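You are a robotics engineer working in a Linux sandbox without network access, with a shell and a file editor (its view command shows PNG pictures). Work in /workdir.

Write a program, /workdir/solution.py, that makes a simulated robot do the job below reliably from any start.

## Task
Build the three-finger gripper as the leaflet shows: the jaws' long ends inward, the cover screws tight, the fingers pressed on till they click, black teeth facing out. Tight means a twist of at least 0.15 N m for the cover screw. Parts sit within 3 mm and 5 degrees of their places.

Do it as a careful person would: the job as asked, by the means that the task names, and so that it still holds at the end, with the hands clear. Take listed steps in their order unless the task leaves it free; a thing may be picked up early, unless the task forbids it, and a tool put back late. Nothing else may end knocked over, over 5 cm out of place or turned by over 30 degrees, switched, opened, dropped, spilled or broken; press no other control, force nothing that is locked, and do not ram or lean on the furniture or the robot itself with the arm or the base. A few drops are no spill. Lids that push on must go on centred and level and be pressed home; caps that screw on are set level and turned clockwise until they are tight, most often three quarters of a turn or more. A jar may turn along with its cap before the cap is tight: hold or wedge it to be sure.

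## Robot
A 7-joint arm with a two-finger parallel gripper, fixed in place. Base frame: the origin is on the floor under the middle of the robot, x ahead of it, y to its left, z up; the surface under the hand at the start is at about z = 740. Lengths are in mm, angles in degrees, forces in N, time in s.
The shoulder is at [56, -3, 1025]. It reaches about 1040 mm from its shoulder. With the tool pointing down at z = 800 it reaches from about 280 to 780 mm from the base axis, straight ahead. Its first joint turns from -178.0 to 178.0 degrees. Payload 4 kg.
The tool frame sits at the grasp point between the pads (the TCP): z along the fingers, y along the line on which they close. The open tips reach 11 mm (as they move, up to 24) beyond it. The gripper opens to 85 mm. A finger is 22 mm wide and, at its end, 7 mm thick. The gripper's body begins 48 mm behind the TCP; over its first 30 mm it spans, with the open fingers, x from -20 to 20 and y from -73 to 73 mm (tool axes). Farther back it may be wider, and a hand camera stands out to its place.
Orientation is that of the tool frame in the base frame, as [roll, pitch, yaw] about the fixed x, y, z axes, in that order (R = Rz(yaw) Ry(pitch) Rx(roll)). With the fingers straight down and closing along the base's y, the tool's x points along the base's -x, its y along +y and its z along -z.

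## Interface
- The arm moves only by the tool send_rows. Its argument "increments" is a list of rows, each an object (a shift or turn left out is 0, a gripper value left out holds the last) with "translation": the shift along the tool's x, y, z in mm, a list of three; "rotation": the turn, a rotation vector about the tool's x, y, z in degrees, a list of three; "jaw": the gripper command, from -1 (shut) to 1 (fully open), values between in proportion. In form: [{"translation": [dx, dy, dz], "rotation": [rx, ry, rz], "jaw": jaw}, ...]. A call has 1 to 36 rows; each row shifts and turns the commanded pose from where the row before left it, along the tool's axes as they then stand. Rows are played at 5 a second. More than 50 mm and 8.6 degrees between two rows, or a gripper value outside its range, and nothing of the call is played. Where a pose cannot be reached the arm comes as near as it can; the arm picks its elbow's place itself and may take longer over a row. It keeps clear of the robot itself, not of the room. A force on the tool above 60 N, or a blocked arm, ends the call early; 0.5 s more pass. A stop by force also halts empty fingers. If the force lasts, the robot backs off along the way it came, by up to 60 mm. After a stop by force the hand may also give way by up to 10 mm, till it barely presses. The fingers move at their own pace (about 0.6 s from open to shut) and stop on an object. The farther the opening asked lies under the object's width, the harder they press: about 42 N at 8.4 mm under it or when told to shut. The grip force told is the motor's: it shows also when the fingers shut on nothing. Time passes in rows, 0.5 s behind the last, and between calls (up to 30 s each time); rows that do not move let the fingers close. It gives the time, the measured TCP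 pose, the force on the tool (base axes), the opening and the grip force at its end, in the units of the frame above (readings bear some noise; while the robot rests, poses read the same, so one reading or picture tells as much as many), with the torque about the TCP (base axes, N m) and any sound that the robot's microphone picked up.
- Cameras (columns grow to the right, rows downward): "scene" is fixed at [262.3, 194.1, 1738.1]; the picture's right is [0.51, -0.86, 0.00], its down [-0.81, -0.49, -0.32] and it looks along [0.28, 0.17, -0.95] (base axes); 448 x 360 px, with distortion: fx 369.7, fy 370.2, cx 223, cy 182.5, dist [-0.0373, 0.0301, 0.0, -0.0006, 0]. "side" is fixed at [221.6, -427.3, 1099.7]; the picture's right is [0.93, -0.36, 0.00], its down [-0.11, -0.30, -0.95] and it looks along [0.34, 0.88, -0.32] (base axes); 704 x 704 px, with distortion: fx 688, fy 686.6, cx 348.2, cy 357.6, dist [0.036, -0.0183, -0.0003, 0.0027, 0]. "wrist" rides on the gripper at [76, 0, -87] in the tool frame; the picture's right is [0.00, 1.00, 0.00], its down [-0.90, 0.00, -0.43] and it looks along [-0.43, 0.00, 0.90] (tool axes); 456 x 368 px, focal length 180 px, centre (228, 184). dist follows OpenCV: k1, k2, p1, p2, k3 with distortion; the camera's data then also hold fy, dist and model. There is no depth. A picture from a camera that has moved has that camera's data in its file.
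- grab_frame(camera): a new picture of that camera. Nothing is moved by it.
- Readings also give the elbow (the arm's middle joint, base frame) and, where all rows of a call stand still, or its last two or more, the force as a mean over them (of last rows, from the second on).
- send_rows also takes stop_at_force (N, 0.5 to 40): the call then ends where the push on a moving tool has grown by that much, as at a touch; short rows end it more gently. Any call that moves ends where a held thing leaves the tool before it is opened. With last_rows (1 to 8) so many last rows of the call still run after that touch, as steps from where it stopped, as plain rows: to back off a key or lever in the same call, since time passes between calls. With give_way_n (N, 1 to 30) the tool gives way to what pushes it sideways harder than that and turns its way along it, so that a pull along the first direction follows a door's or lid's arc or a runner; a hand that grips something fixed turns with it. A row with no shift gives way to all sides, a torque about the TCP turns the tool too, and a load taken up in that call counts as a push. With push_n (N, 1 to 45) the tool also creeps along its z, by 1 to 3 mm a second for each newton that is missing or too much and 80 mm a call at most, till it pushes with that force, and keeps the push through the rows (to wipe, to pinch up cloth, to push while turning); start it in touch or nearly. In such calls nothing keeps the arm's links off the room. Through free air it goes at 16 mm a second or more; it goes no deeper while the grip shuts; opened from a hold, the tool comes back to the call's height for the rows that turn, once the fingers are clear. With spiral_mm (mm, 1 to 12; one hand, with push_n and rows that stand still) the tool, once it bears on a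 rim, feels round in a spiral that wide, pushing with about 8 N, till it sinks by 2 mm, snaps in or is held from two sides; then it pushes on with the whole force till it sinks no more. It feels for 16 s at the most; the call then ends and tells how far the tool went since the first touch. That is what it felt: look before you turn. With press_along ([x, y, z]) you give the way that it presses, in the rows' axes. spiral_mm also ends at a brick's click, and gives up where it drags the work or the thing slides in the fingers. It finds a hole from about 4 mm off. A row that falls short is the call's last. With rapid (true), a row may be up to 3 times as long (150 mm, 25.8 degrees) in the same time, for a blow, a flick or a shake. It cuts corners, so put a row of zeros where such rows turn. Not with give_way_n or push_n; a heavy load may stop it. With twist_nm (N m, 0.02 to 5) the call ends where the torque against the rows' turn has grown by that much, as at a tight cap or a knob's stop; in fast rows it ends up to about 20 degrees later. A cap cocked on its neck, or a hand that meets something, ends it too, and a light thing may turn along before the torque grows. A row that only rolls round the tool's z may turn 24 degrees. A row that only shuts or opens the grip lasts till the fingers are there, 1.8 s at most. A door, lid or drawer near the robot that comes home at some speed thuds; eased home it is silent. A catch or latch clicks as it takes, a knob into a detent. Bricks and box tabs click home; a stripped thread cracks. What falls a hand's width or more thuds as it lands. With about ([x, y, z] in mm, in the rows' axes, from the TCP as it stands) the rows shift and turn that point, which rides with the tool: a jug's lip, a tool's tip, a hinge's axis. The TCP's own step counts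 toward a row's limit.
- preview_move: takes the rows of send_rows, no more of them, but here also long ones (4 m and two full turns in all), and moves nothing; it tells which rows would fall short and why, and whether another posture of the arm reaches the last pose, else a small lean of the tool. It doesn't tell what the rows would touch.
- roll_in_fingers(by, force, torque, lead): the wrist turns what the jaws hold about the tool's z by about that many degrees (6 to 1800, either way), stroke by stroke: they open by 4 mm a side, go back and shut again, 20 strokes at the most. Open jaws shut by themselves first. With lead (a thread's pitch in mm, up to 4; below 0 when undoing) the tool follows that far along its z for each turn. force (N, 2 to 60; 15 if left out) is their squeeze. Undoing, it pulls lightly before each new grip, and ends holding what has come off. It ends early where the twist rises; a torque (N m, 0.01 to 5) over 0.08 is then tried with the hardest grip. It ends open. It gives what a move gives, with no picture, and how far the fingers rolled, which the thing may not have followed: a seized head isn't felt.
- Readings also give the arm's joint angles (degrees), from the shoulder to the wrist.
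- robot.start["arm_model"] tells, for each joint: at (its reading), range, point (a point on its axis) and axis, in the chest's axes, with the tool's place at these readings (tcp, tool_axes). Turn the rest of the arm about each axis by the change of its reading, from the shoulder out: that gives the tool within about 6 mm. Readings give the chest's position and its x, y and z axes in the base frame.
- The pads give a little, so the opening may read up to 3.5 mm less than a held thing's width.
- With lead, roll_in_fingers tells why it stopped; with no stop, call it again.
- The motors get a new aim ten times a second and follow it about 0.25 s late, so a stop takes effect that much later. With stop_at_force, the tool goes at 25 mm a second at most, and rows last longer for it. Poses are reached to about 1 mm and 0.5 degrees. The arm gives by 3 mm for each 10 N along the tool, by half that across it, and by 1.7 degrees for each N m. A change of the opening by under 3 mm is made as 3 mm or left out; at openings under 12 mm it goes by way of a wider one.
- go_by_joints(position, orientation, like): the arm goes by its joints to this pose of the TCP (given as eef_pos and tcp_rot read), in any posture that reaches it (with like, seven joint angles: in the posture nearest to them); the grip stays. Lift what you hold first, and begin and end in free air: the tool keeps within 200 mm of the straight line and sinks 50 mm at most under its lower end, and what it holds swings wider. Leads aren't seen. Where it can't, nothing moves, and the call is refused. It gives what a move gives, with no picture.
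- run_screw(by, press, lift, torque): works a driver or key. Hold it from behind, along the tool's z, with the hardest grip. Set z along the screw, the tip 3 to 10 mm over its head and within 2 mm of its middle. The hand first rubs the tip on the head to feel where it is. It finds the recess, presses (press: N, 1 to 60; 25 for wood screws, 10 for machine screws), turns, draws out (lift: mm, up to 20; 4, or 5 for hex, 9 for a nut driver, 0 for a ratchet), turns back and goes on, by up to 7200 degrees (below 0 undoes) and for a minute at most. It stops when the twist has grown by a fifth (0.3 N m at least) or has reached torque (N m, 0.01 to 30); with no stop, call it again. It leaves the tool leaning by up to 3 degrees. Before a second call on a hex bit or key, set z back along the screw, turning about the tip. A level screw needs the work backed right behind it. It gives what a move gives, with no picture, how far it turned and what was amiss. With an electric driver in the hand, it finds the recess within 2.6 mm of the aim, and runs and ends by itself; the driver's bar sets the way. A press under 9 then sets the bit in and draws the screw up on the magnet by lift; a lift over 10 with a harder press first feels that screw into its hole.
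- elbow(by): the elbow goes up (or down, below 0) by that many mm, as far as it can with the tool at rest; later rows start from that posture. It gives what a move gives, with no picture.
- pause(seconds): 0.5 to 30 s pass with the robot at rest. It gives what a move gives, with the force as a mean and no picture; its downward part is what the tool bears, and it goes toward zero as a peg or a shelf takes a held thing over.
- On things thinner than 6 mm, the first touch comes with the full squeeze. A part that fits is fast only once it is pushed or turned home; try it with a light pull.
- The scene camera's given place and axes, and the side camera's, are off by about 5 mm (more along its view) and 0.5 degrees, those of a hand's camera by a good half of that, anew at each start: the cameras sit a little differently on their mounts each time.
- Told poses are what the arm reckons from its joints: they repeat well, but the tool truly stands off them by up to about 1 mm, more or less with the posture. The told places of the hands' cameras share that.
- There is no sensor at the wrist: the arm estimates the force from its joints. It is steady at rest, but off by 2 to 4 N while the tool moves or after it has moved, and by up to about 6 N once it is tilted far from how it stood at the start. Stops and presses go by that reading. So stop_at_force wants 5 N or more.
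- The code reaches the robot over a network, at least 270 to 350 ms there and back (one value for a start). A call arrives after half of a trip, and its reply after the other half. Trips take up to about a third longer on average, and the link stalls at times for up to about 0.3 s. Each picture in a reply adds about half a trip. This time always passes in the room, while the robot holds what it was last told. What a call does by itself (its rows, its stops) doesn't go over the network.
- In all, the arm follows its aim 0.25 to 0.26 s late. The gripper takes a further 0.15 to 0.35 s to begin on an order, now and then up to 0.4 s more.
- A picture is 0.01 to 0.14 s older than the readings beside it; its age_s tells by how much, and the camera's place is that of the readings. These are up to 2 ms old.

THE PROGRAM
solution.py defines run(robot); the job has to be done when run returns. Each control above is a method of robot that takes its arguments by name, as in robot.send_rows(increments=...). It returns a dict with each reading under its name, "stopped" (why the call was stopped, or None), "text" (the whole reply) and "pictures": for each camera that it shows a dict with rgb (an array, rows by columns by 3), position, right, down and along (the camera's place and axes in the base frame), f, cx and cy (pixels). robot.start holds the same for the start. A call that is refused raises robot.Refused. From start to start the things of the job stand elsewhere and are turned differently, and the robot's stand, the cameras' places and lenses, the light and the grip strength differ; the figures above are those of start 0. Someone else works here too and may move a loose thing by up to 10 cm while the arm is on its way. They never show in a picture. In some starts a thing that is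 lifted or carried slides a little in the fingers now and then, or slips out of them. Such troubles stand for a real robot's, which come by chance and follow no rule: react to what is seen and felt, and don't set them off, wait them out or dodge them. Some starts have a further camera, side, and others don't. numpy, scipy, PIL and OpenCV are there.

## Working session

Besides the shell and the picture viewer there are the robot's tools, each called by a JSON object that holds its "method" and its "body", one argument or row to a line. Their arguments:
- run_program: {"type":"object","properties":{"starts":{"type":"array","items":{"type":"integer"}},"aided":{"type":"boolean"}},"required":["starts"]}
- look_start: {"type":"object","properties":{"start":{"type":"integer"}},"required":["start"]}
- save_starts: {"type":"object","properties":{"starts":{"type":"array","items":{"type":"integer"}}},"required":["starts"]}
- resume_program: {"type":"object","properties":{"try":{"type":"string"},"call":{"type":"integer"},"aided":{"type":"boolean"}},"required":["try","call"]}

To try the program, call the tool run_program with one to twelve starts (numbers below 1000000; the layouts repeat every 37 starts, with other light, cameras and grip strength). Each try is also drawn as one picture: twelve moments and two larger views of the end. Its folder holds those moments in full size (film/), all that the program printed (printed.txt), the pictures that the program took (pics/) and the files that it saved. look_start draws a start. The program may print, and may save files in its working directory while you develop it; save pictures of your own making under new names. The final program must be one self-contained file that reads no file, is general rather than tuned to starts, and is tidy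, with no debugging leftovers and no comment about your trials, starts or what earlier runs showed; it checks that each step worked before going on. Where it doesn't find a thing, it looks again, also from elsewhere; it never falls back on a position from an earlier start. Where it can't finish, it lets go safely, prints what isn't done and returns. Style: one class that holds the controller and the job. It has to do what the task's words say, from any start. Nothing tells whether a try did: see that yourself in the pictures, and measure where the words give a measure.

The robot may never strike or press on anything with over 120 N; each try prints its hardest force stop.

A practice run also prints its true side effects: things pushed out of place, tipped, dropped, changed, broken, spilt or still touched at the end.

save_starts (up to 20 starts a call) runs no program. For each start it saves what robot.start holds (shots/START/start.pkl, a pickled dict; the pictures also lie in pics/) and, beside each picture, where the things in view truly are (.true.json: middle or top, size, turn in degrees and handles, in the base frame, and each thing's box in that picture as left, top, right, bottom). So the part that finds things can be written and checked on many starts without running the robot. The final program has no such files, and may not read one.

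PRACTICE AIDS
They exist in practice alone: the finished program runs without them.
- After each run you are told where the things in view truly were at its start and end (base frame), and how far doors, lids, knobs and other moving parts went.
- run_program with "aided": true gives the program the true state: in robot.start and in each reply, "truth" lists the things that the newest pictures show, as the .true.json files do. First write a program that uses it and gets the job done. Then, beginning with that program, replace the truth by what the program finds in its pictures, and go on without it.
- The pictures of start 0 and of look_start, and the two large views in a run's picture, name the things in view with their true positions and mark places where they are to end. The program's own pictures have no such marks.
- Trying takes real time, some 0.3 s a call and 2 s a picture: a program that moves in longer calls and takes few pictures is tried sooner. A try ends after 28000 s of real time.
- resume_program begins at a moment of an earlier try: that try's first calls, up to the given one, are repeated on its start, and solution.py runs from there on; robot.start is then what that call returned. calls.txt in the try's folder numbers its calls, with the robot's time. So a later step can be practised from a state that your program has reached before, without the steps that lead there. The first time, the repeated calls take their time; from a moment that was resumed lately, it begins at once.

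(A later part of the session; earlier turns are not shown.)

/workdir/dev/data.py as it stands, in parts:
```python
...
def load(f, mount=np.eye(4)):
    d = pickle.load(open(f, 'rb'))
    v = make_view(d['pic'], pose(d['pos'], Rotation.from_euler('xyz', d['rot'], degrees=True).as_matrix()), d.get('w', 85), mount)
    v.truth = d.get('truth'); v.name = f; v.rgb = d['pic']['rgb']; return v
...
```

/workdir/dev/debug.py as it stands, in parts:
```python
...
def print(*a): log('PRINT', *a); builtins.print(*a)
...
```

View /workdir/runs/042_start113/film.png

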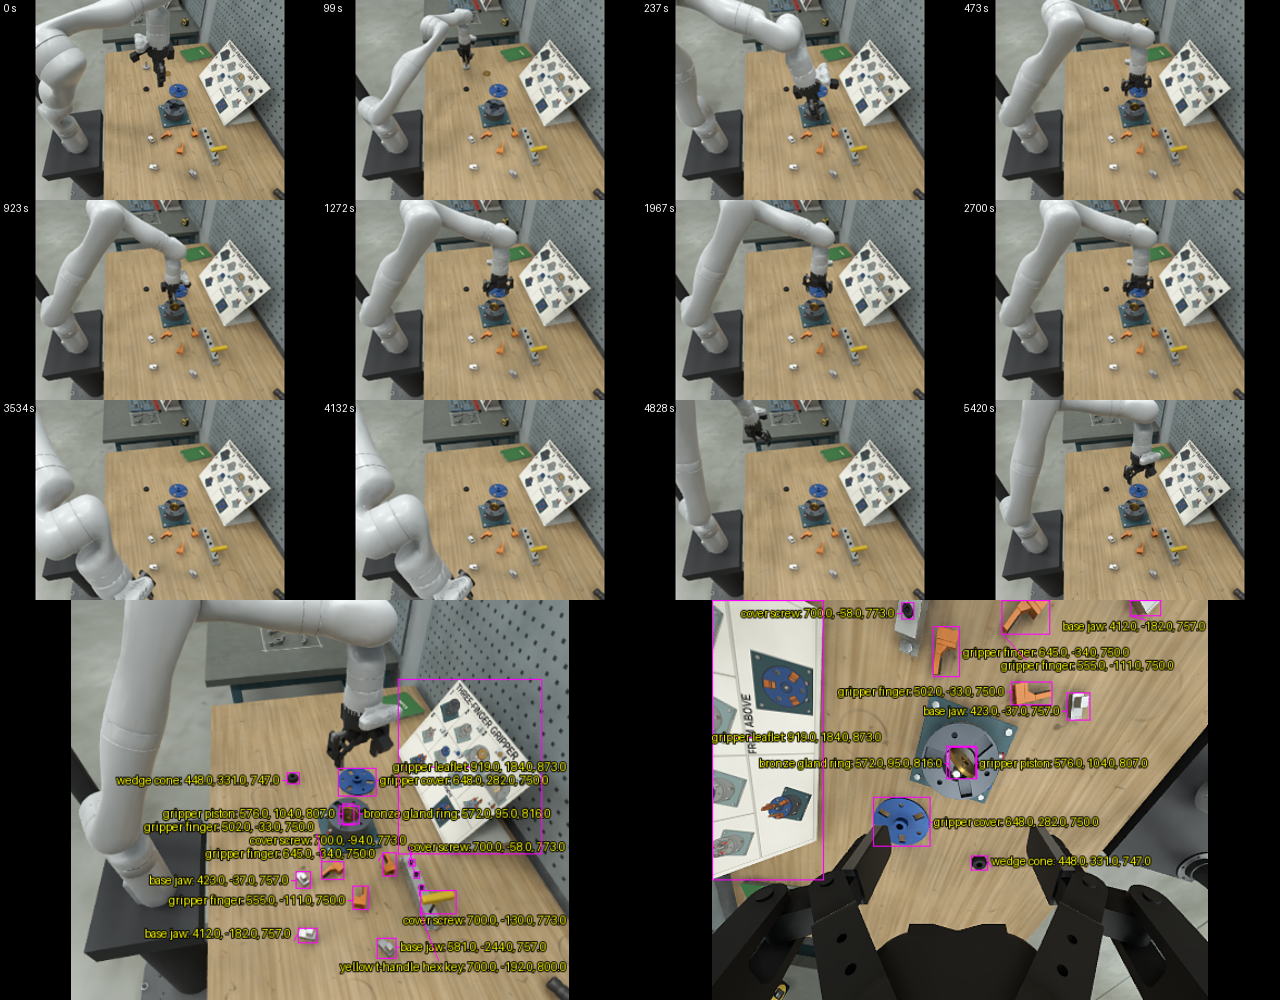

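View /workdir/runs/042_start120/film.png

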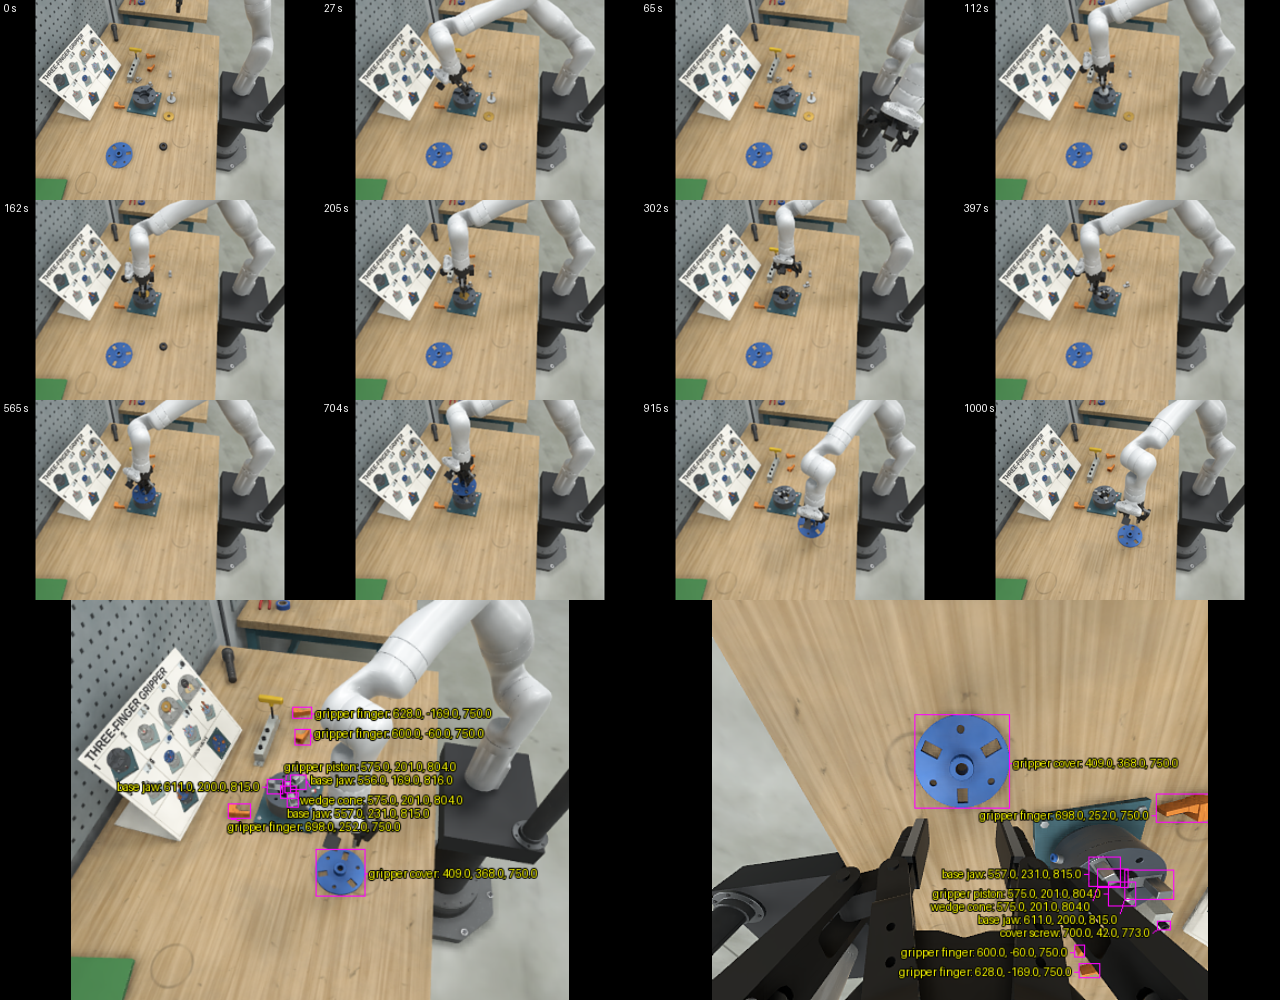

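```bash
cd /workdir; cat src/30_parts.py src/40_vision.py src/50_finding.py; ls runs/042_start120/pics | tail -5; ls runs/042_start113/pics | tail -3
```

```text
# ---------------------------------------------------------------- the parts

TABLE = 740.0
HOUSING_TOP = 72.0
SCREW_HOME, SCREW_TRAVEL = 64.0, 7.0
UPRIGHT = (0, 0, -1)
X_AXIS, Y_AXIS, Z_AXIS = np.eye(3)
THIRDS = [spin(angle) for angle in (0, 120, 240)]
HOLES = [third @ spin(60) @ pose((44, 0, 0)) for third in THIRDS]
POSTS = [third @ pose((42, 0, 0)) for third in THIRDS]


def rest_pose(shape, down):
    """How a shape lies on a level top at height zero with one of its own directions pointing down."""
    axis = np.cross(unit(down), UPRIGHT)
    angle = np.degrees(np.arccos(np.dot(unit(down), UPRIGHT)))
    frame = pose(rotation=(unit(axis) if axis.any() else X_AXIS) * angle)
    return shifted(frame, -np.array([*apply(frame, shape.centre)[:2], apply(frame, shape.corners)[:, 2].min()]))


def pinch(point, axis, width, depths, cost=0.0):
    """A way to hold a part: the pads close on a point along an axis, their tips a depth beyond that point."""
    return Record(point=np.array(point, float), axis=axis, width=width, depths=depths, cost=cost)


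def make_kind(name, shape, colours, count=1, period=360, falls=(), pinches=(), seats=(), jams=(),
              entry=0.0, drop=0.0, slack=1.5):
    """A kind of part.

    period: the turn after which it looks the same, 0 if it is round
    falls: its own directions that may point down when it is not upright
    seats: its places in the housing's frame
    jams: poses in the housing in which only its edges show it
    entry: how far above a seat it first meets something
    drop: how far above a seat the fingers have to let it go
    slack: how far above that it may come to a stop
    """
    rests = [rest_pose(shape, down) for down in (UPRIGHT, *falls)]
    return Record(name=name, shape=shape, colours=colours, count=count, period=period, rests=rests, pinches=pinches,
                  seats=seats, jams=jams, entry=entry, drop=drop, slack=slack)


HOUSING = make_kind('housing', make_shape(
    [block((-78.2, 78.2), (-78.2, 78.2), (0, 9.5)), drum(59.8, 9.5, HOUSING_TOP),
     *(drum(5.5, 9.5, 15, at=spin(angle) @ pose((65, 65, 0))) for angle in range(0, 360, 90))],
    [drum(28.3, 49.5, 73), drum(25.2, 32, 50.5), *(block((10, 56), (-9.7, 9.7), (58, 73), third) for third in THIRDS),
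     *(drum(3.9, 58, 73, at=hole) for hole in HOLES)], 2.5), ('teal', 'steel', 'black'))
FITTINGS = make_kind('air fittings', make_shape(
    [drum(6.5, 58, 74, at=spin(angle) @ pose((0, 0, height), (0, 90, 0))) for angle, height in ((156, 25), (204, 45))],
    spacing=3), ('steel',))
RACK = make_kind('rack', make_shape(
    [block((-14, 14), (-113, 60), (0, 36)), block((-14, 14), (-128, 75), (0, 4)),
     drum(3.5, 36, 90, at=pose((0, -98, 0))), drum(7, 90, 100, at=pose((0, -98, 0))),
     block((-37, 37), (-106, -90), (100, 114))], spacing=3), ('steel', 'gold', 'black'))
RACK_SLOTS = [pose((0, offset, 22)) for offset in (36, 0, -36)]

PISTON = make_kind(
    'piston', make_shape([drum(24.5, 0, 12), drum(25, 4.6, 7.4), drum(6.9, 12, 65)]),
    ('steel', 'black'), period=0, falls=[(0.947, 0, 0.322)],
    pinches=[pinch((0, 0, 55), None, 14, (12, 6, 2)), pinch((0, 0, 6), None, 50, (4, 1), 8)],
    seats=[pose((0, 0, 32))], entry=40,
    jams=[*(spin(angle) @ pose((-7, 0, 48), (0, 43, 0)) for angle in range(0, 360, 15)),
          *(third @ pose((-11, 0, 55), (0, 76, 0)) for third in THIRDS)])
RING = make_kind(
    'gland ring', make_shape([drum(26.8, 0, 8)], [drum(8, -1, 9)]),
    ('gold', 'steel', 'orange'), period=0,
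    pinches=[pinch((0, 0, 4), None, 55, (2.6, 1.8, 1.1)), pinch((0, 0, 4), Z_AXIS, 8, (-8, -16), 8)],
    seats=[pose((0, 0, 50))], entry=47, drop=22)
CONE = make_kind(
    'cone', make_shape([drum(18.8, 0, 7), drum(18.8, 7, 14, 15)], [drum(7.5, -1, 15)], 1.5),
    ('black', 'steel', 'teal'), period=0, falls=[(1, 0, 0), (0, 0, 1)],
    pinches=[pinch((0, 0, 3.5), None, 38, (2.1, 1.3, 0.5)), pinch((0, 0, 7), Z_AXIS, 14, (0, -8), 8)],
    seats=[pose((0, 0, 58))], entry=39, drop=14)
JAW = make_kind(
    'jaw', make_shape([prism([(-21.5, 0), (12.8, 0), (12.8, 14), (-26, 14), (-26, 11), (-21.5, 3)],
                             -8.9, 8.9, ACROSS_Y),
                       block((-7.7, 7.7), (-5.7, 5.7), (14, 34))], spacing=1.5),
    ('steel', 'black'), count=3, falls=[(0, 1, 0), (0, -1, 0), (1, 0, 0), (-0.74, 0, 0.67)],
    pinches=[pinch((0, 0, 26), Y_AXIS, 12, (8, 5, 2, -1)), pinch((0, 0, 26), X_AXIS, 16, (8, 5, 2, -1), 0.7),
             pinch((-4, 0, 7), Y_AXIS, 18, (8, 4, 1), 2), pinch((-18, 0, 8), Y_AXIS, 18, (6, 3), 8),
             pinch((0, 0, 17), Z_AXIS, 34, (6, 3, 0), 6), pinch((-6.6, 0, 11), X_AXIS, 39, (6, 3, 0), 6)],
    seats=[shifted(post, (0, 0, 58)) for post in POSTS], entry=14)
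COVER = make_kind(
    'cover', make_shape([drum(59.8, 0, 6), drum(14.7, 6, 20)],
                        [drum(7.4, -1, 21), *(block((31, 53.5), (-7.3, 7.3), (-1, 7), third) for third in THIRDS),
                         *(drum(4.7, -1, 7, at=hole) for hole in HOLES)]),
    ('blue',), period=120,
    pinches=[pinch((0, 0, 14), None, 30, (6, 4, 2, 0))],
    seats=[pose((0, 0, HOUSING_TOP))], entry=25)
SCREW = make_kind(
    'screw', make_shape([drum(3.9, 0, 14), drum(6.3, 14, 22)], [drum(3.6, 18, 23)], 1.2),
    ('black', 'steel', 'teal'), count=3, period=0, falls=[(0.985, 0, -0.17), (0, 0, 1)],
    pinches=[pinch((0, 0, 18), None, 13, (4, 2, 0.5, -1)), pinch((0, 0, 6), None, 8, (4, 2, 0.5), 6),
             pinch((0, 0, 11), Z_AXIS, 22, (3, 1), 8)],
    seats=[raised(hole, SCREW_HOME + SCREW_TRAVEL) for hole in HOLES], entry=7, slack=4.5)
FINGER = make_kind(
    'finger', make_shape([block((-14, 14), (-11, 11), (0, 18.8)), block((-14, -6), (-8.8, 8.8), (30, 56)),
                          prism([(-14, 18.8), (2, 18.8), (-6, 30), (-14, 30)], -8.8, 8.8, ACROSS_Y),
                          block((-6, -4.1), (-8, 8), (30.5, 54.3))], [block((-8.8, 8.8), (-7.2, 7.2), (-1, 14))], 1.5),
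    ('orange', 'black', 'gold'), count=3, falls=[(0, -1, 0.055), (0, 1, 0.055), (-1, 0, 0), (0.89, 0, 0.455)],
    pinches=[pinch((-2, 0, 10), Y_AXIS, 22, (5, 2, -1)), pinch((0, 0, 9), X_AXIS, 28, (7, 4, 1, -2), 0.3),
             pinch((-9, 0, 28), Z_AXIS, 56, (7, 4, 1, -2), 1.5), pinch((-9, 0, 43), X_AXIS, 10, (7, 4, 1, -2), 8)],
    seats=[shifted(post, (0, 0, 78)) for post in POSTS], entry=14, slack=5)
ORDER = [PISTON, RING, CONE, JAW, COVER, SCREW, FINGER]
# ---------------------------------------------------------------- pictures

def make_view(picture, tool, opening, mount):
    """A picture of the hand's camera; mount is how the camera sits against its told place."""
    axes = Rotation.from_matrix(np.array([picture['right'], picture['down'], picture['along']]).T).as_matrix()
    told = pose(picture['position'], axes)
    image = cv2.GaussianBlur(np.asarray(picture['rgb'], np.float32), (0, 0), 0.5)
    return Record(told=told, frame=told @ mount, focal=picture['f'], image=image, size=image.shape[:2],
                  centre=np.array([picture['cx'], picture['cy']]) - 0.5, colours=colour_shares(image),
                  hand=Record(shape=fingers_shape(round(opening), round(opening)), frame=tool))


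def to_pixels(view, local):
    return local[..., :2] / np.maximum(local[..., 2:], 1.0) * view.focal + view.centre


def project(view, points):
    return to_pixels(view, apply(inverse(view.frame), points))


def on_level(view, pixels, height):
    """Where the rays through pixels meet a level plane; far away for those that never do."""
    flat = (np.asarray(pixels, float) - view.centre) / view.focal
    rays = np.concatenate([flat, np.ones_like(flat[..., :1])], -1) @ view.frame[:3, :3].T
    return view.frame[:3, 3] + rays * (height - view.frame[2, 3]) / np.minimum(rays[..., 2:], -1e-3)


def inside(view, pixels, border=0):
    return ((pixels >= border) & (pixels <= np.array(view.size[::-1]) - 1 - border)).all(-1)


def paint(mask, view, shape, frame, origin=(0, 0)):
    """Fills a shape's silhouette into a mask whose corner lies at a pixel of the view."""
    local = inverse(view.frame) @ frame
    for piece in shape.solids:
        corners = apply(local, piece.corners)
        if corners[:, 2].min() > 5:
            outline = np.round((to_pixels(view, corners) - origin) * 8).astype(np.int32)
            cv2.fillConvexPoly(mask, cv2.convexHull(outline), 1, shift=3)
    return mask


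def covered(view, bodies, grow):
    mask = np.zeros(view.size, np.uint8)
    for body in bodies:
        paint(mask, view, body.shape, body.frame)
    return cv2.dilate(mask, np.ones((2 * grow + 1,) * 2, np.uint8)) > 0


def seen_edges(view, shape, frame, blockers):
    eye = view.frame[:3, 3]
    points, directions = contour(shape, apply(inverse(frame), eye))
    placed = apply(frame, points)
    keep = np.flatnonzero(inside(view, project(view, placed), 3))
    for body in (Record(shape=shape, frame=frame), view.hand, *blockers):
        keep = keep[np.isinf(first_hit(placed[keep], eye, body.shape, body.frame, 1.0 if body is view.hand else -0.15))]
    return points[keep], directions[keep]


def nearest_edges(view, pixels, normals, reach):
    """How far along each normal the likeliest edge of the picture lies, and its contrast."""
    steps = np.arange(-reach - 1, reach + 1.01, 0.5)
    tangents = normals[:, ::-1] * (1, -1)
    profile = 0
    for along in (-1, 0, 1):
        grid = ((pixels + along * tangents)[:, None] + steps[:, None] * normals[:, None]).astype(np.float32)
        profile = profile + cv2.remap(view.image, grid, None, cv2.INTER_CUBIC, borderMode=cv2.BORDER_REPLICATE) / 3
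    slope = np.linalg.norm(profile[:, 2:] - profile[:, :-2], axis=2) / np.sqrt(3)
    before, middle, after = slope[:, :-2], slope[:, 1:-1], slope[:, 2:]
    steps = steps[2:-2]
    merit = np.where((middle >= before) & (middle > after), np.minimum(middle, 25), 0)
    merit = merit * np.exp(-0.5 * (steps / (0.6 * reach)) ** 2)
    best = np.arange(len(pixels)), merit.argmax(1)
    bend = np.minimum(before[best] - 2 * middle[best] + after[best], -1e-6)
    offset = steps[best[1]] + np.clip(0.25 * (before[best] - after[best]) / bend, -0.5, 0.5)
    return offset, np.where(merit[best] > 0, middle[best], 0)


def fit_edges(shape, views, place, spread, reaches=(4, 2.5, 1.5, 1.5), blockers=()):
    """Lays a shape's edges on those of the pictures.

    place(values, index) is the shape's pose as seen through views[index].frame, and spread is how far each value
    is expected from zero. Gives the values, the share of the edges that was found and their number.
    """
    spread = np.asarray(spread, float)
    values = np.zeros(len(spread))
    for round_number, reach in enumerate(reaches):
        if round_number % 2 == 0:
            edges = [seen_edges(view, shape, place(values, index), blockers) for index, view in enumerate(views)]
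        slopes, offsets, weights, lengths = [], [], [], []
        for index, (view, (points, directions)) in enumerate(zip(views, edges)):
            if not len(points):
                continue
            pixels = project(view, apply(place(values, index), points))
            tangents = project(view, apply(place(values, index), points + directions * shape.spacing)) - pixels
            normals = unit(tangents)[:, ::-1] * (1, -1)
            offset, contrast = nearest_edges(view, pixels, normals, reach)
            nudged = [project(view, apply(place(values + nudge, index), points))
                      for nudge in 0.01 * np.eye(len(values))]
            slopes.append(((nudged - pixels) * normals).sum(2).T / 0.01)
            offsets.append(offset)
            weights.append(np.clip((contrast - 2) / 10, 0, 1))
            lengths.append(np.minimum(np.linalg.norm(tangents, axis=1), 2) / 2)
        if not slopes:
            return Record(values=values, support=0.0, length=0.0)
        slope, offset, weight, length = (np.concatenate(column) for column in (slopes, offsets, weights, lengths))
        step = np.zeros(len(values))
        for _ in range(6):
            miss = offset - slope @ step
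            trust = weight * length / (1 + (miss / (0.25 * reach)) ** 2)
            step = np.linalg.solve(slope.T @ (slope * trust[:, None]) + np.diag(spread ** -2.0),
                                   slope.T @ (trust * offset) - values / spread ** 2)
        values = values + step
    support = (weight * length * np.exp(-(miss / 0.7) ** 2)).sum() / length.sum()
    return Record(values=values, support=float(support), length=float(2 * length.sum()))


def moved(frame, values):
    """A pose shifted by values[:3] and turned about its own origin by values[3:], in base axes."""
    return pose(frame[:3, 3] + values[:3], turn(values[3:]) @ frame[:3, :3])


def calibrate(shape, frame, views, blockers=()):
    """The camera's true seat on the hand, and a shape's pose, from views of it from several sides."""
    def seat(values):
        return pose(values[:3], values[3:6])

    def place(values, index):
        slack = values[12 + 6 * index:18 + 6 * index]
        view = views[index]
        return view.frame @ inverse(moved(view.told @ seat(values), slack)) @ moved(frame, values[6:12])

    spread = [4, 4, 4, 0.4, 0.4, 0.4] + [10, 10, 0.1, 0.1, 0.1, 5] + [0.4, 0.4, 0.4, 0.06, 0.06, 0.06] * len(views)
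    found = fit_edges(shape, views, place, spread, (9, 7, 5, 3, 2, 1.5, 1.5), blockers)
    return seat(found.values), moved(frame, found.values[6:12]), found.support
# ---------------------------------------------------------------- finding things

# Against the bench's wood, in logarithms: red over green, blue over green and brightness; then their spreads.
COLOURS = {
    'wood': ((0, 0, -0.05), (0.02, 0.04, 0.22)),
    'steel': ((-0.12, 0.2, -0.1), (0.05, 0.09, 0.35)),
    'black': ((-0.1, 0.2, -1.3), (0.12, 0.17, 0.4)),
    'blue': ((-0.5, 0.65, -0.4), (0.14, 0.15, 0.35)),
    'teal': ((-0.4, 0.3, -0.55), (0.1, 0.06, 0.3)),
    'orange': ((0.3, -0.3, -0.3), (0.1, 0.15, 0.3)),
    'gold': ((0.03, -0.33, -0.1), (0.07, 0.16, 0.35)),
}
SURE = 0.63
MAP_REACH, MAP_CELL = 700, 5
CLUTTER_SLOPE = 2.5


def tones_of(image):
    red, green, blue = np.log(image + 8).transpose(2, 0, 1)
    return np.stack([red - green, blue - green, (red + green + blue) / 3], -1)


def colour_shares(image):
    """For each colour, how likely each pixel is to show it."""
    tones = tones_of(image)
    warm = tones[(tones[..., 2] > 4.4) & (tones[..., 1] < -0.1) & (np.abs(tones[..., 0] - 0.12) < 0.16)]
    tones = tones - (np.median(warm, 0) if len(warm) > 500 else (0.12, -0.25, 5.2))
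    odds = {name: np.exp(-0.5 * (((tones - middle) / spread) ** 2).sum(-1)) / np.prod(spread) + 1e-30
            for name, (middle, spread) in COLOURS.items()}
    odds['gold'] += odds['steel'] * (image.max(-1) > 235) * (tones[..., 1] < 0.15)
    total = sum(odds.values())
    return {name: (value / total).astype(np.float32) for name, value in odds.items()}


def make_thing(kind, frame, score=1.0, away=np.inf, level=True):
    """A thing in the world; away: how poor the view of it was, as a distance;
    level: whether it rests on something level."""
    return Record(kind=kind, shape=kind.shape, frame=frame, score=score, away=away, level=level)


def middle_of(thing):
    return apply(thing.frame, thing.shape.centre)


def without(things, *unwanted):
    return [thing for thing in things if not any(thing is other for other in unwanted)]


def gap_between(first, second):
    return float(np.linalg.norm((middle_of(first) - middle_of(second))[:2]))


def likeness(kind, view, ignored=()):
    return sum((0.75 if rank else 1) * (name not in ignored) * view.colours[name]
               for rank, name in enumerate(kind.colours))


def evidence(kind, view, known):
    """Per pixel: whether it is open to view, whether it looks like the kind, and whether it is not bare wood."""
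    free = (~covered(view, [view.hand, *known], 1)).astype(np.float32)
    return free, free * likeness(kind, view), free * (1 - view.colours['wood'])


def window(picture, corner, size):
    """A cut from a picture, with zeros beyond its border."""
    return cv2.warpAffine(picture, np.float32([[1, 0, -corner[0]], [0, 1, -corner[1]]]), tuple(map(int, size)))


def match_silhouette(view, shape, frame, maps, slack=0):
    """Slides a shape's silhouette by some pixels: the best match, the share in view there, and the pose."""
    pixels = project(view, apply(frame, shape.corners))
    corner = np.floor(pixels.min(0)).astype(int) - 5
    size = np.ceil(pixels.max(0)).astype(int) + 6 - corner
    if size.max() > 2 * max(view.size):
        return 0.0, 0.0, frame
    body = paint(np.zeros(size[::-1], np.uint8), view, shape, frame, corner).astype(np.float32)
    band = cv2.dilate(body, np.ones((9, 9))) - cv2.dilate(body, np.ones((3, 3)))
    scores = cv2.matchTemplate(window(maps[1], corner - slack, size + 2 * slack), body - 0.5 * band, cv2.TM_CCORR)
    shift = np.array(cv2.minMaxLoc(scores)[3]) - slack
    free, alike, other = ((window(picture, corner + shift, size) * mask).sum()
                          for picture, mask in zip(maps, (body, body, band)))
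    area, middle = max(body.sum(), 1), apply(frame, shape.centre)
    target = on_level(view, project(view, middle) + shift, middle[2])
    return alike / (0.8 * free + 0.2 * area + other), free / area, shifted(frame, target - middle)


def settle(kind, view, frame, maps, blockers):
    """Refines the place of a thing that rests on something level, and rates it by edges and silhouette."""
    def place(values, _):
        return moved(frame, np.array([*values[:2], 0, 0, 0, values[2]]))

    away = np.linalg.norm(frame[:3, 3] - view.frame[:3, 3])
    first = np.clip(kind.shape.radius * view.focal / away / 6, 2.5, 7)
    fit = fit_edges(kind.shape, [view], place, (4, 4, 8), (first, 0.7 * first, 1.8, 1.5), blockers)
    match, in_view, _ = match_silhouette(view, kind.shape, place(fit.values, 0), maps)
    steepness = (view.frame[2, 3] - TABLE) / away
    thing = make_thing(kind, place(fit.values, 0), (match + fit.support) / 2, away / steepness / max(in_view, 0.1) ** 2)
    thing.match, thing.in_view = match, in_view
    return thing


def best_at(kind, view, pixel, slack, maps, blockers):
    """The likeliest pose of a kind round a blob of its colour."""
    guesses = []
    for rest in kind.rests:
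        foot = on_level(view, pixel, TABLE + apply(rest, kind.shape.centre)[2]) * (1, 1, 0) + (0, 0, TABLE)
        for angle in range(0, (kind.period or 1) if abs(rest[2, 2]) > 0.99 else 360, 15):
            guesses.append(match_silhouette(view, kind.shape, pose(foot) @ spin(angle) @ rest, maps, slack))
    guesses.sort(key=lambda guess: -guess[0])
    good = [frame for match, in_view, frame in guesses[:8] if match > max(0.4, guesses[0][0] - 0.12) and in_view > 0.5]
    fits = [settle(kind, view, frame, maps, blockers) for frame in good]
    return max(fits, key=lambda thing: thing.score, default=None)


def candidates(kind, view, known, wanted):
    """Fits of a kind to those blobs of its colour that are of a fitting size and have wood round them."""
    maps = evidence(kind, view, known)
    seeds = (view.colours[kind.colours[0]] * maps[0] > 0.4).astype(np.uint8)
    seeds = cv2.morphologyEx(seeds, cv2.MORPH_OPEN, np.ones((2, 2)))
    _, labels, boxes, middles = cv2.connectedComponentsWithStats(seeds)
    wood = maps[0] * view.colours['wood']
    for number, (box, pixel) in enumerate(zip(boxes[1:], middles[1:]), 1):
        point = on_level(view, pixel, TABLE + 10)
        size = kind.shape.radius * view.focal / apply(inverse(view.frame), point)[2]
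        if not max(0.08 * size ** 2, 8) < box[4] < 9 * size ** 2 or not wanted(point, kind):
            continue
        blob = (labels == number).astype(np.uint8)
        rim = cv2.dilate(blob, np.ones((11, 11))) > cv2.dilate(blob, np.ones((5, 5)))
        if wood[rim].mean() > 0.25 and inside(view, np.array([box[:2], box[:2] + box[2:4]]), 2).all():
            thing = best_at(kind, view, pixel, int(max(box[2] / 2, box[3] / 2, 0.6 * size)), maps, known)
            if thing and thing.score > 0.5 and thing.in_view > 0.7:
                yield thing


def overlap(first, second):
    between = inverse(first.frame) @ second.frame
    return (gap_between(first, second) < 12 or distance(first.shape, apply(between, second.shape.points)).min() < -4
            or (distance(first.shape, apply(between, second.shape.filling)) < 0).mean() > 0.25)


def find(kinds, view, known, wanted):
    """Things of these kinds on the bench, apart from the known ones, where wanted(point, kind) holds."""
    found = []
    fresh = [thing for kind in kinds for thing in candidates(kind, view, known, wanted)]
    for thing in sorted(fresh, key=lambda thing: -thing.score):
        in_view = match_silhouette(view, thing.shape, thing.frame, evidence(thing.kind, view, [*known, *found]))[1]
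        if in_view > 0.5 and not any(overlap(other, thing) for other in found):
            found.append(thing)

    def beside(point, kind):
        return wanted(point, kind) and any(np.linalg.norm(point - middle_of(thing)) < thing.shape.radius + 45
                                           for thing in found)

    return found + find(kinds, view, [*known, *found], beside) if found else []


def map_bench(views, things, housing):
    """On a grid in the housing's frame: the distance from the bare bench's border, and from what stands behind."""
    steps = np.arange(-MAP_REACH, MAP_REACH + 1, MAP_CELL, dtype=float)
    x, y = np.meshgrid(steps, steps)
    points = apply(housing.frame, np.stack([x, y, 0 * x], -1))
    bare = np.zeros(x.shape, np.uint8)
    for view in views:
        wood = ((view.colours['wood'] > 0.5) & ~covered(view, [view.hand], 2)).astype(np.uint8)
        bare |= cv2.remap(cv2.erode(wood, np.ones((3, 3))), project(view, points).astype(np.float32), None,
                          cv2.INTER_NEAREST)
    bench = Record(back=inverse(housing.frame), bare=bare, front=x < 0)
    add_to_map(bench, things)
    return bench


def add_to_map(bench, things):
    """Counts the places that known things cover as bench."""
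    def signed(mask):
        return MAP_CELL * (ndimage.distance_transform_edt(mask) - ndimage.distance_transform_edt(~mask))

    for thing in things:
        cells = (apply(bench.back @ thing.frame, thing.shape.corners)[:, :2] + MAP_REACH) / MAP_CELL
        cv2.fillConvexPoly(bench.bare, cv2.convexHull(cells.round().astype(np.int32)), 1)
    bare = cv2.morphologyEx(bench.bare, cv2.MORPH_CLOSE, np.ones((9, 9)))
    labels = ndimage.label(cv2.morphologyEx(bare, cv2.MORPH_OPEN, np.ones((9, 9))))[0]
    bare = ndimage.binary_fill_holes(labels == labels[len(labels) // 2, len(labels) // 2])
    bench.border, bench.clutter = signed(bare), signed(bare | bench.front)


def on_map(bench, grid, points):
    cells = (apply(bench.back, points)[..., :2] + MAP_REACH) / MAP_CELL
    cells = np.clip(cells.round().astype(int), 0, len(grid) - 1)
    return grid[cells[..., 1], cells[..., 0]]


def clutter_height(bench, points):
    """A bound on the height of what stands behind the parts, such as the leaflet, under these points."""
    return TABLE + np.minimum(CLUTTER_SLOPE * (8 - on_map(bench, bench.clutter, points)), 290)
449_wrist.png
456_wrist.json
456_wrist.png
459_wrist.json
459_wrist.png
993_wrist.png
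997_wrist.json
997_wrist.png
```

```bash
cd /workdir; cat src/55_strays.py; sed -n 268,297p src/70_job.py; cat runs/042_start120/pics/000_wrist.json; python3 - <<'E'
import json,glob,numpy as np
L=[l.split() for l in open('runs/042_start120/calls.txt')]
g=[(int(l[0]),float(l[1])) for l in L if l[3]=='grab_frame']
F=sorted(glob.glob('runs/042_start120/pics/*_wrist.json'))[1:]
print(len(g),len(F))
for (c,t),f in list(zip(g,F))[:40]:
    j=json.load(open(f)); print(c,t,f[-14:-11],np.round(j['position']),np.round(j['along'],2))
E
```

```text
# ---------------------------------------------------------------- finding a part that fell on or against something

CELL = 3.0
PLAIN, DIM = 0.5, 0.37


def unexpected(kind, view, known, bench):
    """Per pixel: how far off the known world is, and whether it looks like the kind and unlike the rest of its face.

    The distance is zero where a pixel tells nothing: on the hand, beyond the bench, on a part of the kind's colour.
    """
    eye = view.frame[:3, 3]
    ends = on_level(view, np.indices(view.size)[::-1].reshape(2, -1).T, TABLE)
    depth, faces = np.linalg.norm(ends - eye, axis=1), np.zeros(len(ends), int)
    telling, foreign = on_map(bench, bench.border, ends) > 10, np.zeros(len(ends), np.float32)
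    for number, body in enumerate(known, 1):
        run = first_hit(eye, ends, body.shape, body.frame, 0)
        met = np.flatnonzero(run < depth)
        points = eye + run[met, None] * unit(ends[met] - eye)
        level = distance(body.shape, apply(inverse(body.frame), points + 3 * Z_AXIS)) > 1
        depth[met], faces[met] = run[met], 100 * number + 2 * ((points[:, 2] - TABLE + 2) // 8) + level
        foreign[met] = likeness(kind, view, body.kind.colours).ravel()[met]
        telling[met] = kind.colours[0] not in body.kind.colours or not body.kind.seats
    telling &= ~covered(view, [view.hand], 2).ravel()
    tones, strange = tones_of(view.image).reshape(-1, 3), np.zeros(len(ends), np.float32)
    for face in np.unique(faces[telling]):
        mask = telling & (faces == face)
        change = (tones[mask] - np.median(tones[mask], 0)) / (0.1, 0.12, 0.3)
        strange[mask] = 1 - np.exp(-0.5 * (change ** 2).sum(1))
    sign = np.maximum(strange * likeness(kind, view).ravel(), foreign * telling).reshape(view.size)
    sign *= 1 - view.colours['wood']
    return (depth * telling).reshape(view.size), cv2.morphologyEx(sign, cv2.MORPH_OPEN, np.ones((3, 3)))


def gather(kind, views, known, bench, near, reach):
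    """On a grid round a place: how strongly the views that see each cell say that the part is there."""
    maps = [unexpected(kind, view, known, bench) for view in views]
    corner, size = np.array([near[0] - reach, near[1] - reach, TABLE - CELL]), (int(2 * reach / CELL) + 1,) * 2 + (48,)
    points = corner + CELL * np.indices(size).reshape(3, -1).T
    total, count = 0, 1.0
    for view, (depth, sign) in zip(views, maps):
        pixels = project(view, points)
        column, row = np.clip(pixels.round().astype(int), 0, np.array(view.size[::-1]) - 1).T
        seen = inside(view, pixels) & (np.linalg.norm(points - view.frame[:3, 3], axis=1) < depth[row, column])
        total, count = total + seen * sign[row, column], count + seen
    field = total / count * (on_map(bench, bench.border, points) > -10)
    return Record(kind=kind, views=views, known=known, maps=maps, corner=corner, field=field.reshape(size))


def traces(clues):
    """The places that may be a part's middle, the likeliest first."""
    radius = clues.kind.shape.radius
    smooth = ndimage.gaussian_filter(clues.field, 0.3 * radius / CELL, mode='constant')
    peaks = np.argwhere((smooth == ndimage.maximum_filter(smooth, int(2 * radius / CELL))) & (smooth > 0.12))
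    return [clues.corner + CELL * cell for cell in sorted(peaks, key=lambda cell: -smooth[tuple(cell)])]


def orientations(kind):
    """A part's ways of lying level, and a spread of all other ways."""
    rests = [(spin(angle) @ rest)[:3, :3] for rest in kind.rests for angle in range(0, 360, 15)]
    spread = [turn((0, 0, side)) @ turn((0, tilt, 0)) @ turn((0, 0, angle - side))
              for tilt in range(15, 180, 15) for side in np.linspace(0, 360, int(24 * np.sin(np.radians(tilt))), False)
              for angle in range(0, kind.period or 1, 20)]
    return rests, spread


def best_filling(clues, rotation, near):
    """The pose near a point that puts the most of a turned part where the clues are strong."""
    shape = clues.kind.shape
    middles = near + (np.indices((7, 7, 7)).reshape(3, -1).T - 3) * shape.radius / 7
    cells = (middles[:, None] + (shape.filling - shape.centre) @ rotation.T - clues.corner) / CELL + 0.5
    scores = clues.field.take(np.ravel_multi_index(cells.astype(int).T, clues.field.shape, 'clip')).mean(0)
    return pose(middles[scores.argmax()], rotation) @ pose(-shape.centre)


def plainest(kind, frame):
    """Of a round part's like poses, the one that leans about its y axis; the ring is the same either way up."""
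    if kind is RING and frame[2, 2] < 0:
        frame = frame @ pose(2 * kind.shape.centre, (180, 0, 0))
    return frame if kind.period else frame @ spin(heading(-frame[2]))


def fit_leaning(clues, frame):
    """Refines a part's pose in all six ways, and rates it by its edges and by whether it rests on something."""
    def place(values, _):
        return moved(frame @ pose(shape.centre), values) @ pose(-shape.centre)

    kind, shape = clues.kind, clues.kind.shape
    fit = fit_edges(shape, clues.views, place, (3, 3, 3, 10, 10, 10), (5, 4, 3, 2, 1.5, 1.5), clues.known)
    found = place(fit.values, 0)
    gap = min(apply(found, shape.points)[:, 2].min() - TABLE, *(clearance(shape, found, body) for body in clues.known))
    doubt = 0.3 if gap >= AMPLE else 0.03 * max(0, abs(gap) - 1.5)
    thing = make_thing(kind, plainest(kind, found), fit.support - doubt, level=False)
    thing.support = fit.support
    return thing


def fit_stray(clues, near):
    """The likeliest pose of a part near a point, whatever it rests on and however it leans."""
    def match(frame):
        fits = np.array([match_silhouette(view, shape, frame, maps)[:2] for view, maps in zip(clues.views, layers)])
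        return fits[:, 0] @ fits[:, 1] / max(fits[:, 1].sum(), 0.5)

    def refine(frame):
        thing = fit_leaning(clues, frame)
        thing.score += (match(thing.frame) - thing.support) / 2
        return thing

    kind, shape, layers = clues.kind, clues.kind.shape, []
    for view, (depth, sign) in zip(clues.views, clues.maps):
        free = (depth > np.linalg.norm(near - view.frame[:3, 3]) - 0.3 * shape.radius).astype(np.float32)
        layers.append((free, free * sign, free * sign))
    starts, found, axes = [], [], slice(0 if kind.period else 2, 3)
    rests, spread = (sorted((best_filling(clues, rotation, near) for rotation in rotations), key=match, reverse=True)
                     for rotations in orientations(kind))
    for frames, count in ((rests, 8), (spread, 16), (spread, 40), (spread, 80)):
        for frame in frames:
            if len(starts) < count and all(np.abs(frame - other)[:3, axes].max() > 0.3 for other in starts):
                starts.append(frame)
        found += map(refine, starts[len(found):])
        best = max(found, key=lambda thing: thing.score)
        if frames is spread and not 0.27 < best.score < 0.55:
            break
    return max(best, refine(best.frame), key=lambda thing: thing.score)
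        return max(fits, key=lambda fit: fit[0])[1]

    def examine(self, kind, point, known):
        """The likeliest pose of a part near a point, however it lies, from looks from all round."""
        self.set_opening(WIDEST)
        views = [self.look_from(self.viewpoint(point, *way)) for way in CLOSE_LOOKS]
        clues = gather(kind, views, known, self.bench, point, 45 + kind.shape.radius)
        jams = [self.housing.frame @ jam for jam in kind.jams]
        fits = [fit_stray(clues, near) for near in traces(clues)[:2]]
        fits += [fit_leaning(clues, jam) for jam in jams if np.linalg.norm(jam[:3, 3] - point) < 70]
        return max([make_thing(kind, pose(point), 0), *fits], key=lambda thing: thing.score)

    def accept(self, thing):
        """Keeps track of a part that was examined; it may have fallen into a seat."""
        kind = thing.kind
        self.forget(*(other for other in self.at_hand(kind) if overlap(other, thing)))
        for seat in self.free_seats(kind):
            miss = inverse(seat) @ thing.frame
            if (np.hypot(*miss[:2, 3]) < 2.5 and abs(miss[2, 3]) < kind.slack + 1 and miss[2, 2] > 0.99
                    and abs(wrap(heading(miss[:3, 0]), kind.period or 1)) < 8):
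                self.seated.append(make_thing(kind, seat))
                self.unsettled += self.seated[-1:] * (kind is FINGER)
                return
        self.perched.append(thing)

    def recheck(self, thing):
        """Drops what is believed of a part, and looks at its place anew."""
        self.forget(thing, *(other for other in self.at_hand(thing.kind) if gap_between(other, thing) < 16),
                    *(other for other in self.loose if overlap(other, thing)))
        self.lost, self.last_place = thing.kind, middle_of(thing)
{"position": [400.6, -261.0, 1133.0], "right": [0.0, 1.0, 0.0003], "down": [0.9021, -0.0002, 0.4317], "along": [0.4317, 0.0002, -0.9021], "f": 180.5, "cx": 228.0, "cy": 184.0, "age_s": 0.083}59 59
4 10.7 005 [ 544.  190. 1156.] [-0.12 -0.05 -0.99]
7 17.1 009 [591. 118. 971.] [-0.07  0.43 -0.9 ]
10 22.6 013 [ 581.  198. 1031.] [-0.01  0.01 -1.  ]
13 28.5 017 [643. 286. 950.] [-0.34 -0.47 -0.82]
17 34.9 022 [586. 234. 992.] [-0.03 -0.18 -0.98]
21 46.4 027 [ 494. -299. 1155.] [-0.11  0.07 -0.99]
24 51.5 031 [ 572.  -62. 1156.] [-0.13  0.02 -0.99]
27 56.6 035 [ 544.  187. 1155.] [-0.12 -0.04 -0.99]
30 61.7 039 [ 414.  400. 1156.] [-0.09 -0.09 -0.99]
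33 66.8 043 [ 207.  537. 1157.] [-0.05 -0.12 -0.99]
37 96.0 048 [510. 175. 938.] [-0.42 -0.11 -0.9 ]
44 108.1 057 [511. 176. 893.] [-0.42 -0.11 -0.9 ]
47 113.4 061 [648. 218. 980.] [-0.42 -0.11 -0.9 ]
58 136.4 075 [499. 301. 894.] [-0.36 -0.22 -0.91]
65 147.9 083 [500. 301. 849.] [-0.37 -0.22 -0.9 ]
68 153.3 087 [649. 218. 962.] [-0.41 -0.11 -0.91]
86 188.6 108 [484. 483. 896.] [-0.3  -0.31 -0.9 ]
93 200.4 116 [484. 484. 853.] [-0.3 -0.3 -0.9]
96 206.4 120 [649. 219. 964.] [-0.42 -0.11 -0.9 ]
114 239.4 140 [688. 126. 913.] [-0.21 -0.38 -0.9 ]
121 251.8 148 [682. 112. 869.] [-0.21 -0.37 -0.91]
124 257.2 152 [593. 230. 979.] [-0.22 -0.38 -0.9 ]
137 296.1 166 [633. 126. 914.] [-0.34 -0.26 -0.9 ]
141 303.4 171 [580. 170. 938.] [-0.   -0.43 -0.9 ]
144 307.5 174 [631. 154. 937.] [-0.26 -0.35 -0.9 ]
147 312.2 177 [619.  89. 956.] [-0.22 -0.03 -0.98]
150 316.9 180 [647.  32. 938.] [-0.34  0.26 -0.91]
153 321.1 184 [603.   2. 938.] [-0.12  0.41 -0.9 ]
156 355.1 188 [ 630.   96. 1014.] [-0.21  0.38 -0.9 ]
160 363.5 192 [ 494. -104.  912.] [-0.09  0.43 -0.9 ]
167 375.8 200 [ 494. -104.  868.] [-0.1   0.42 -0.9 ]
170 381.9 203 [695. 198. 982.] [-0.43  0.01 -0.9 ]
182 407.3 216 [541. 104. 913.] [-0.35 -0.24 -0.9 ]
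189 418.8 224 [539. 104. 870.] [-0.35 -0.24 -0.91]
192 424.7 227 [593. 172. 980.] [-0.22  0.37 -0.9 ]
204 447.9 240 [671. 526. 917.] [-0.25 -0.09 -0.96]
211 459.6 247 [671. 526. 872.] [-0.25 -0.09 -0.96]
214 466.2 250 [602. 250. 985.] [-0.13 -0.24 -0.96]
232 519.3 270 [420. 441. 904.] [-0.06 -0.44 -0.9 ]
239 531.2 278 [419. 438. 860.] [-0.06 -0.42 -0.9 ]
```

```bash
cd /workdir; python3 - <<'E'
from PIL import Image, ImageDraw
ids=['035','140','148','152','166','171','174','177','180','184','188','227']
W=Image.new('RGB',(4*456,3*368))
for i,n in enumerate(ids):
    im=Image.open(f'runs/042_start120/pics/{n}_wrist.png').convert('RGB'); ImageDraw.Draw(im).text((4,4),n,fill=(255,0,255)); W.paste(im,((i%4)*456,(i//4)*368))
W.save('view/a120.png')
E
```

```text
(no output)
```

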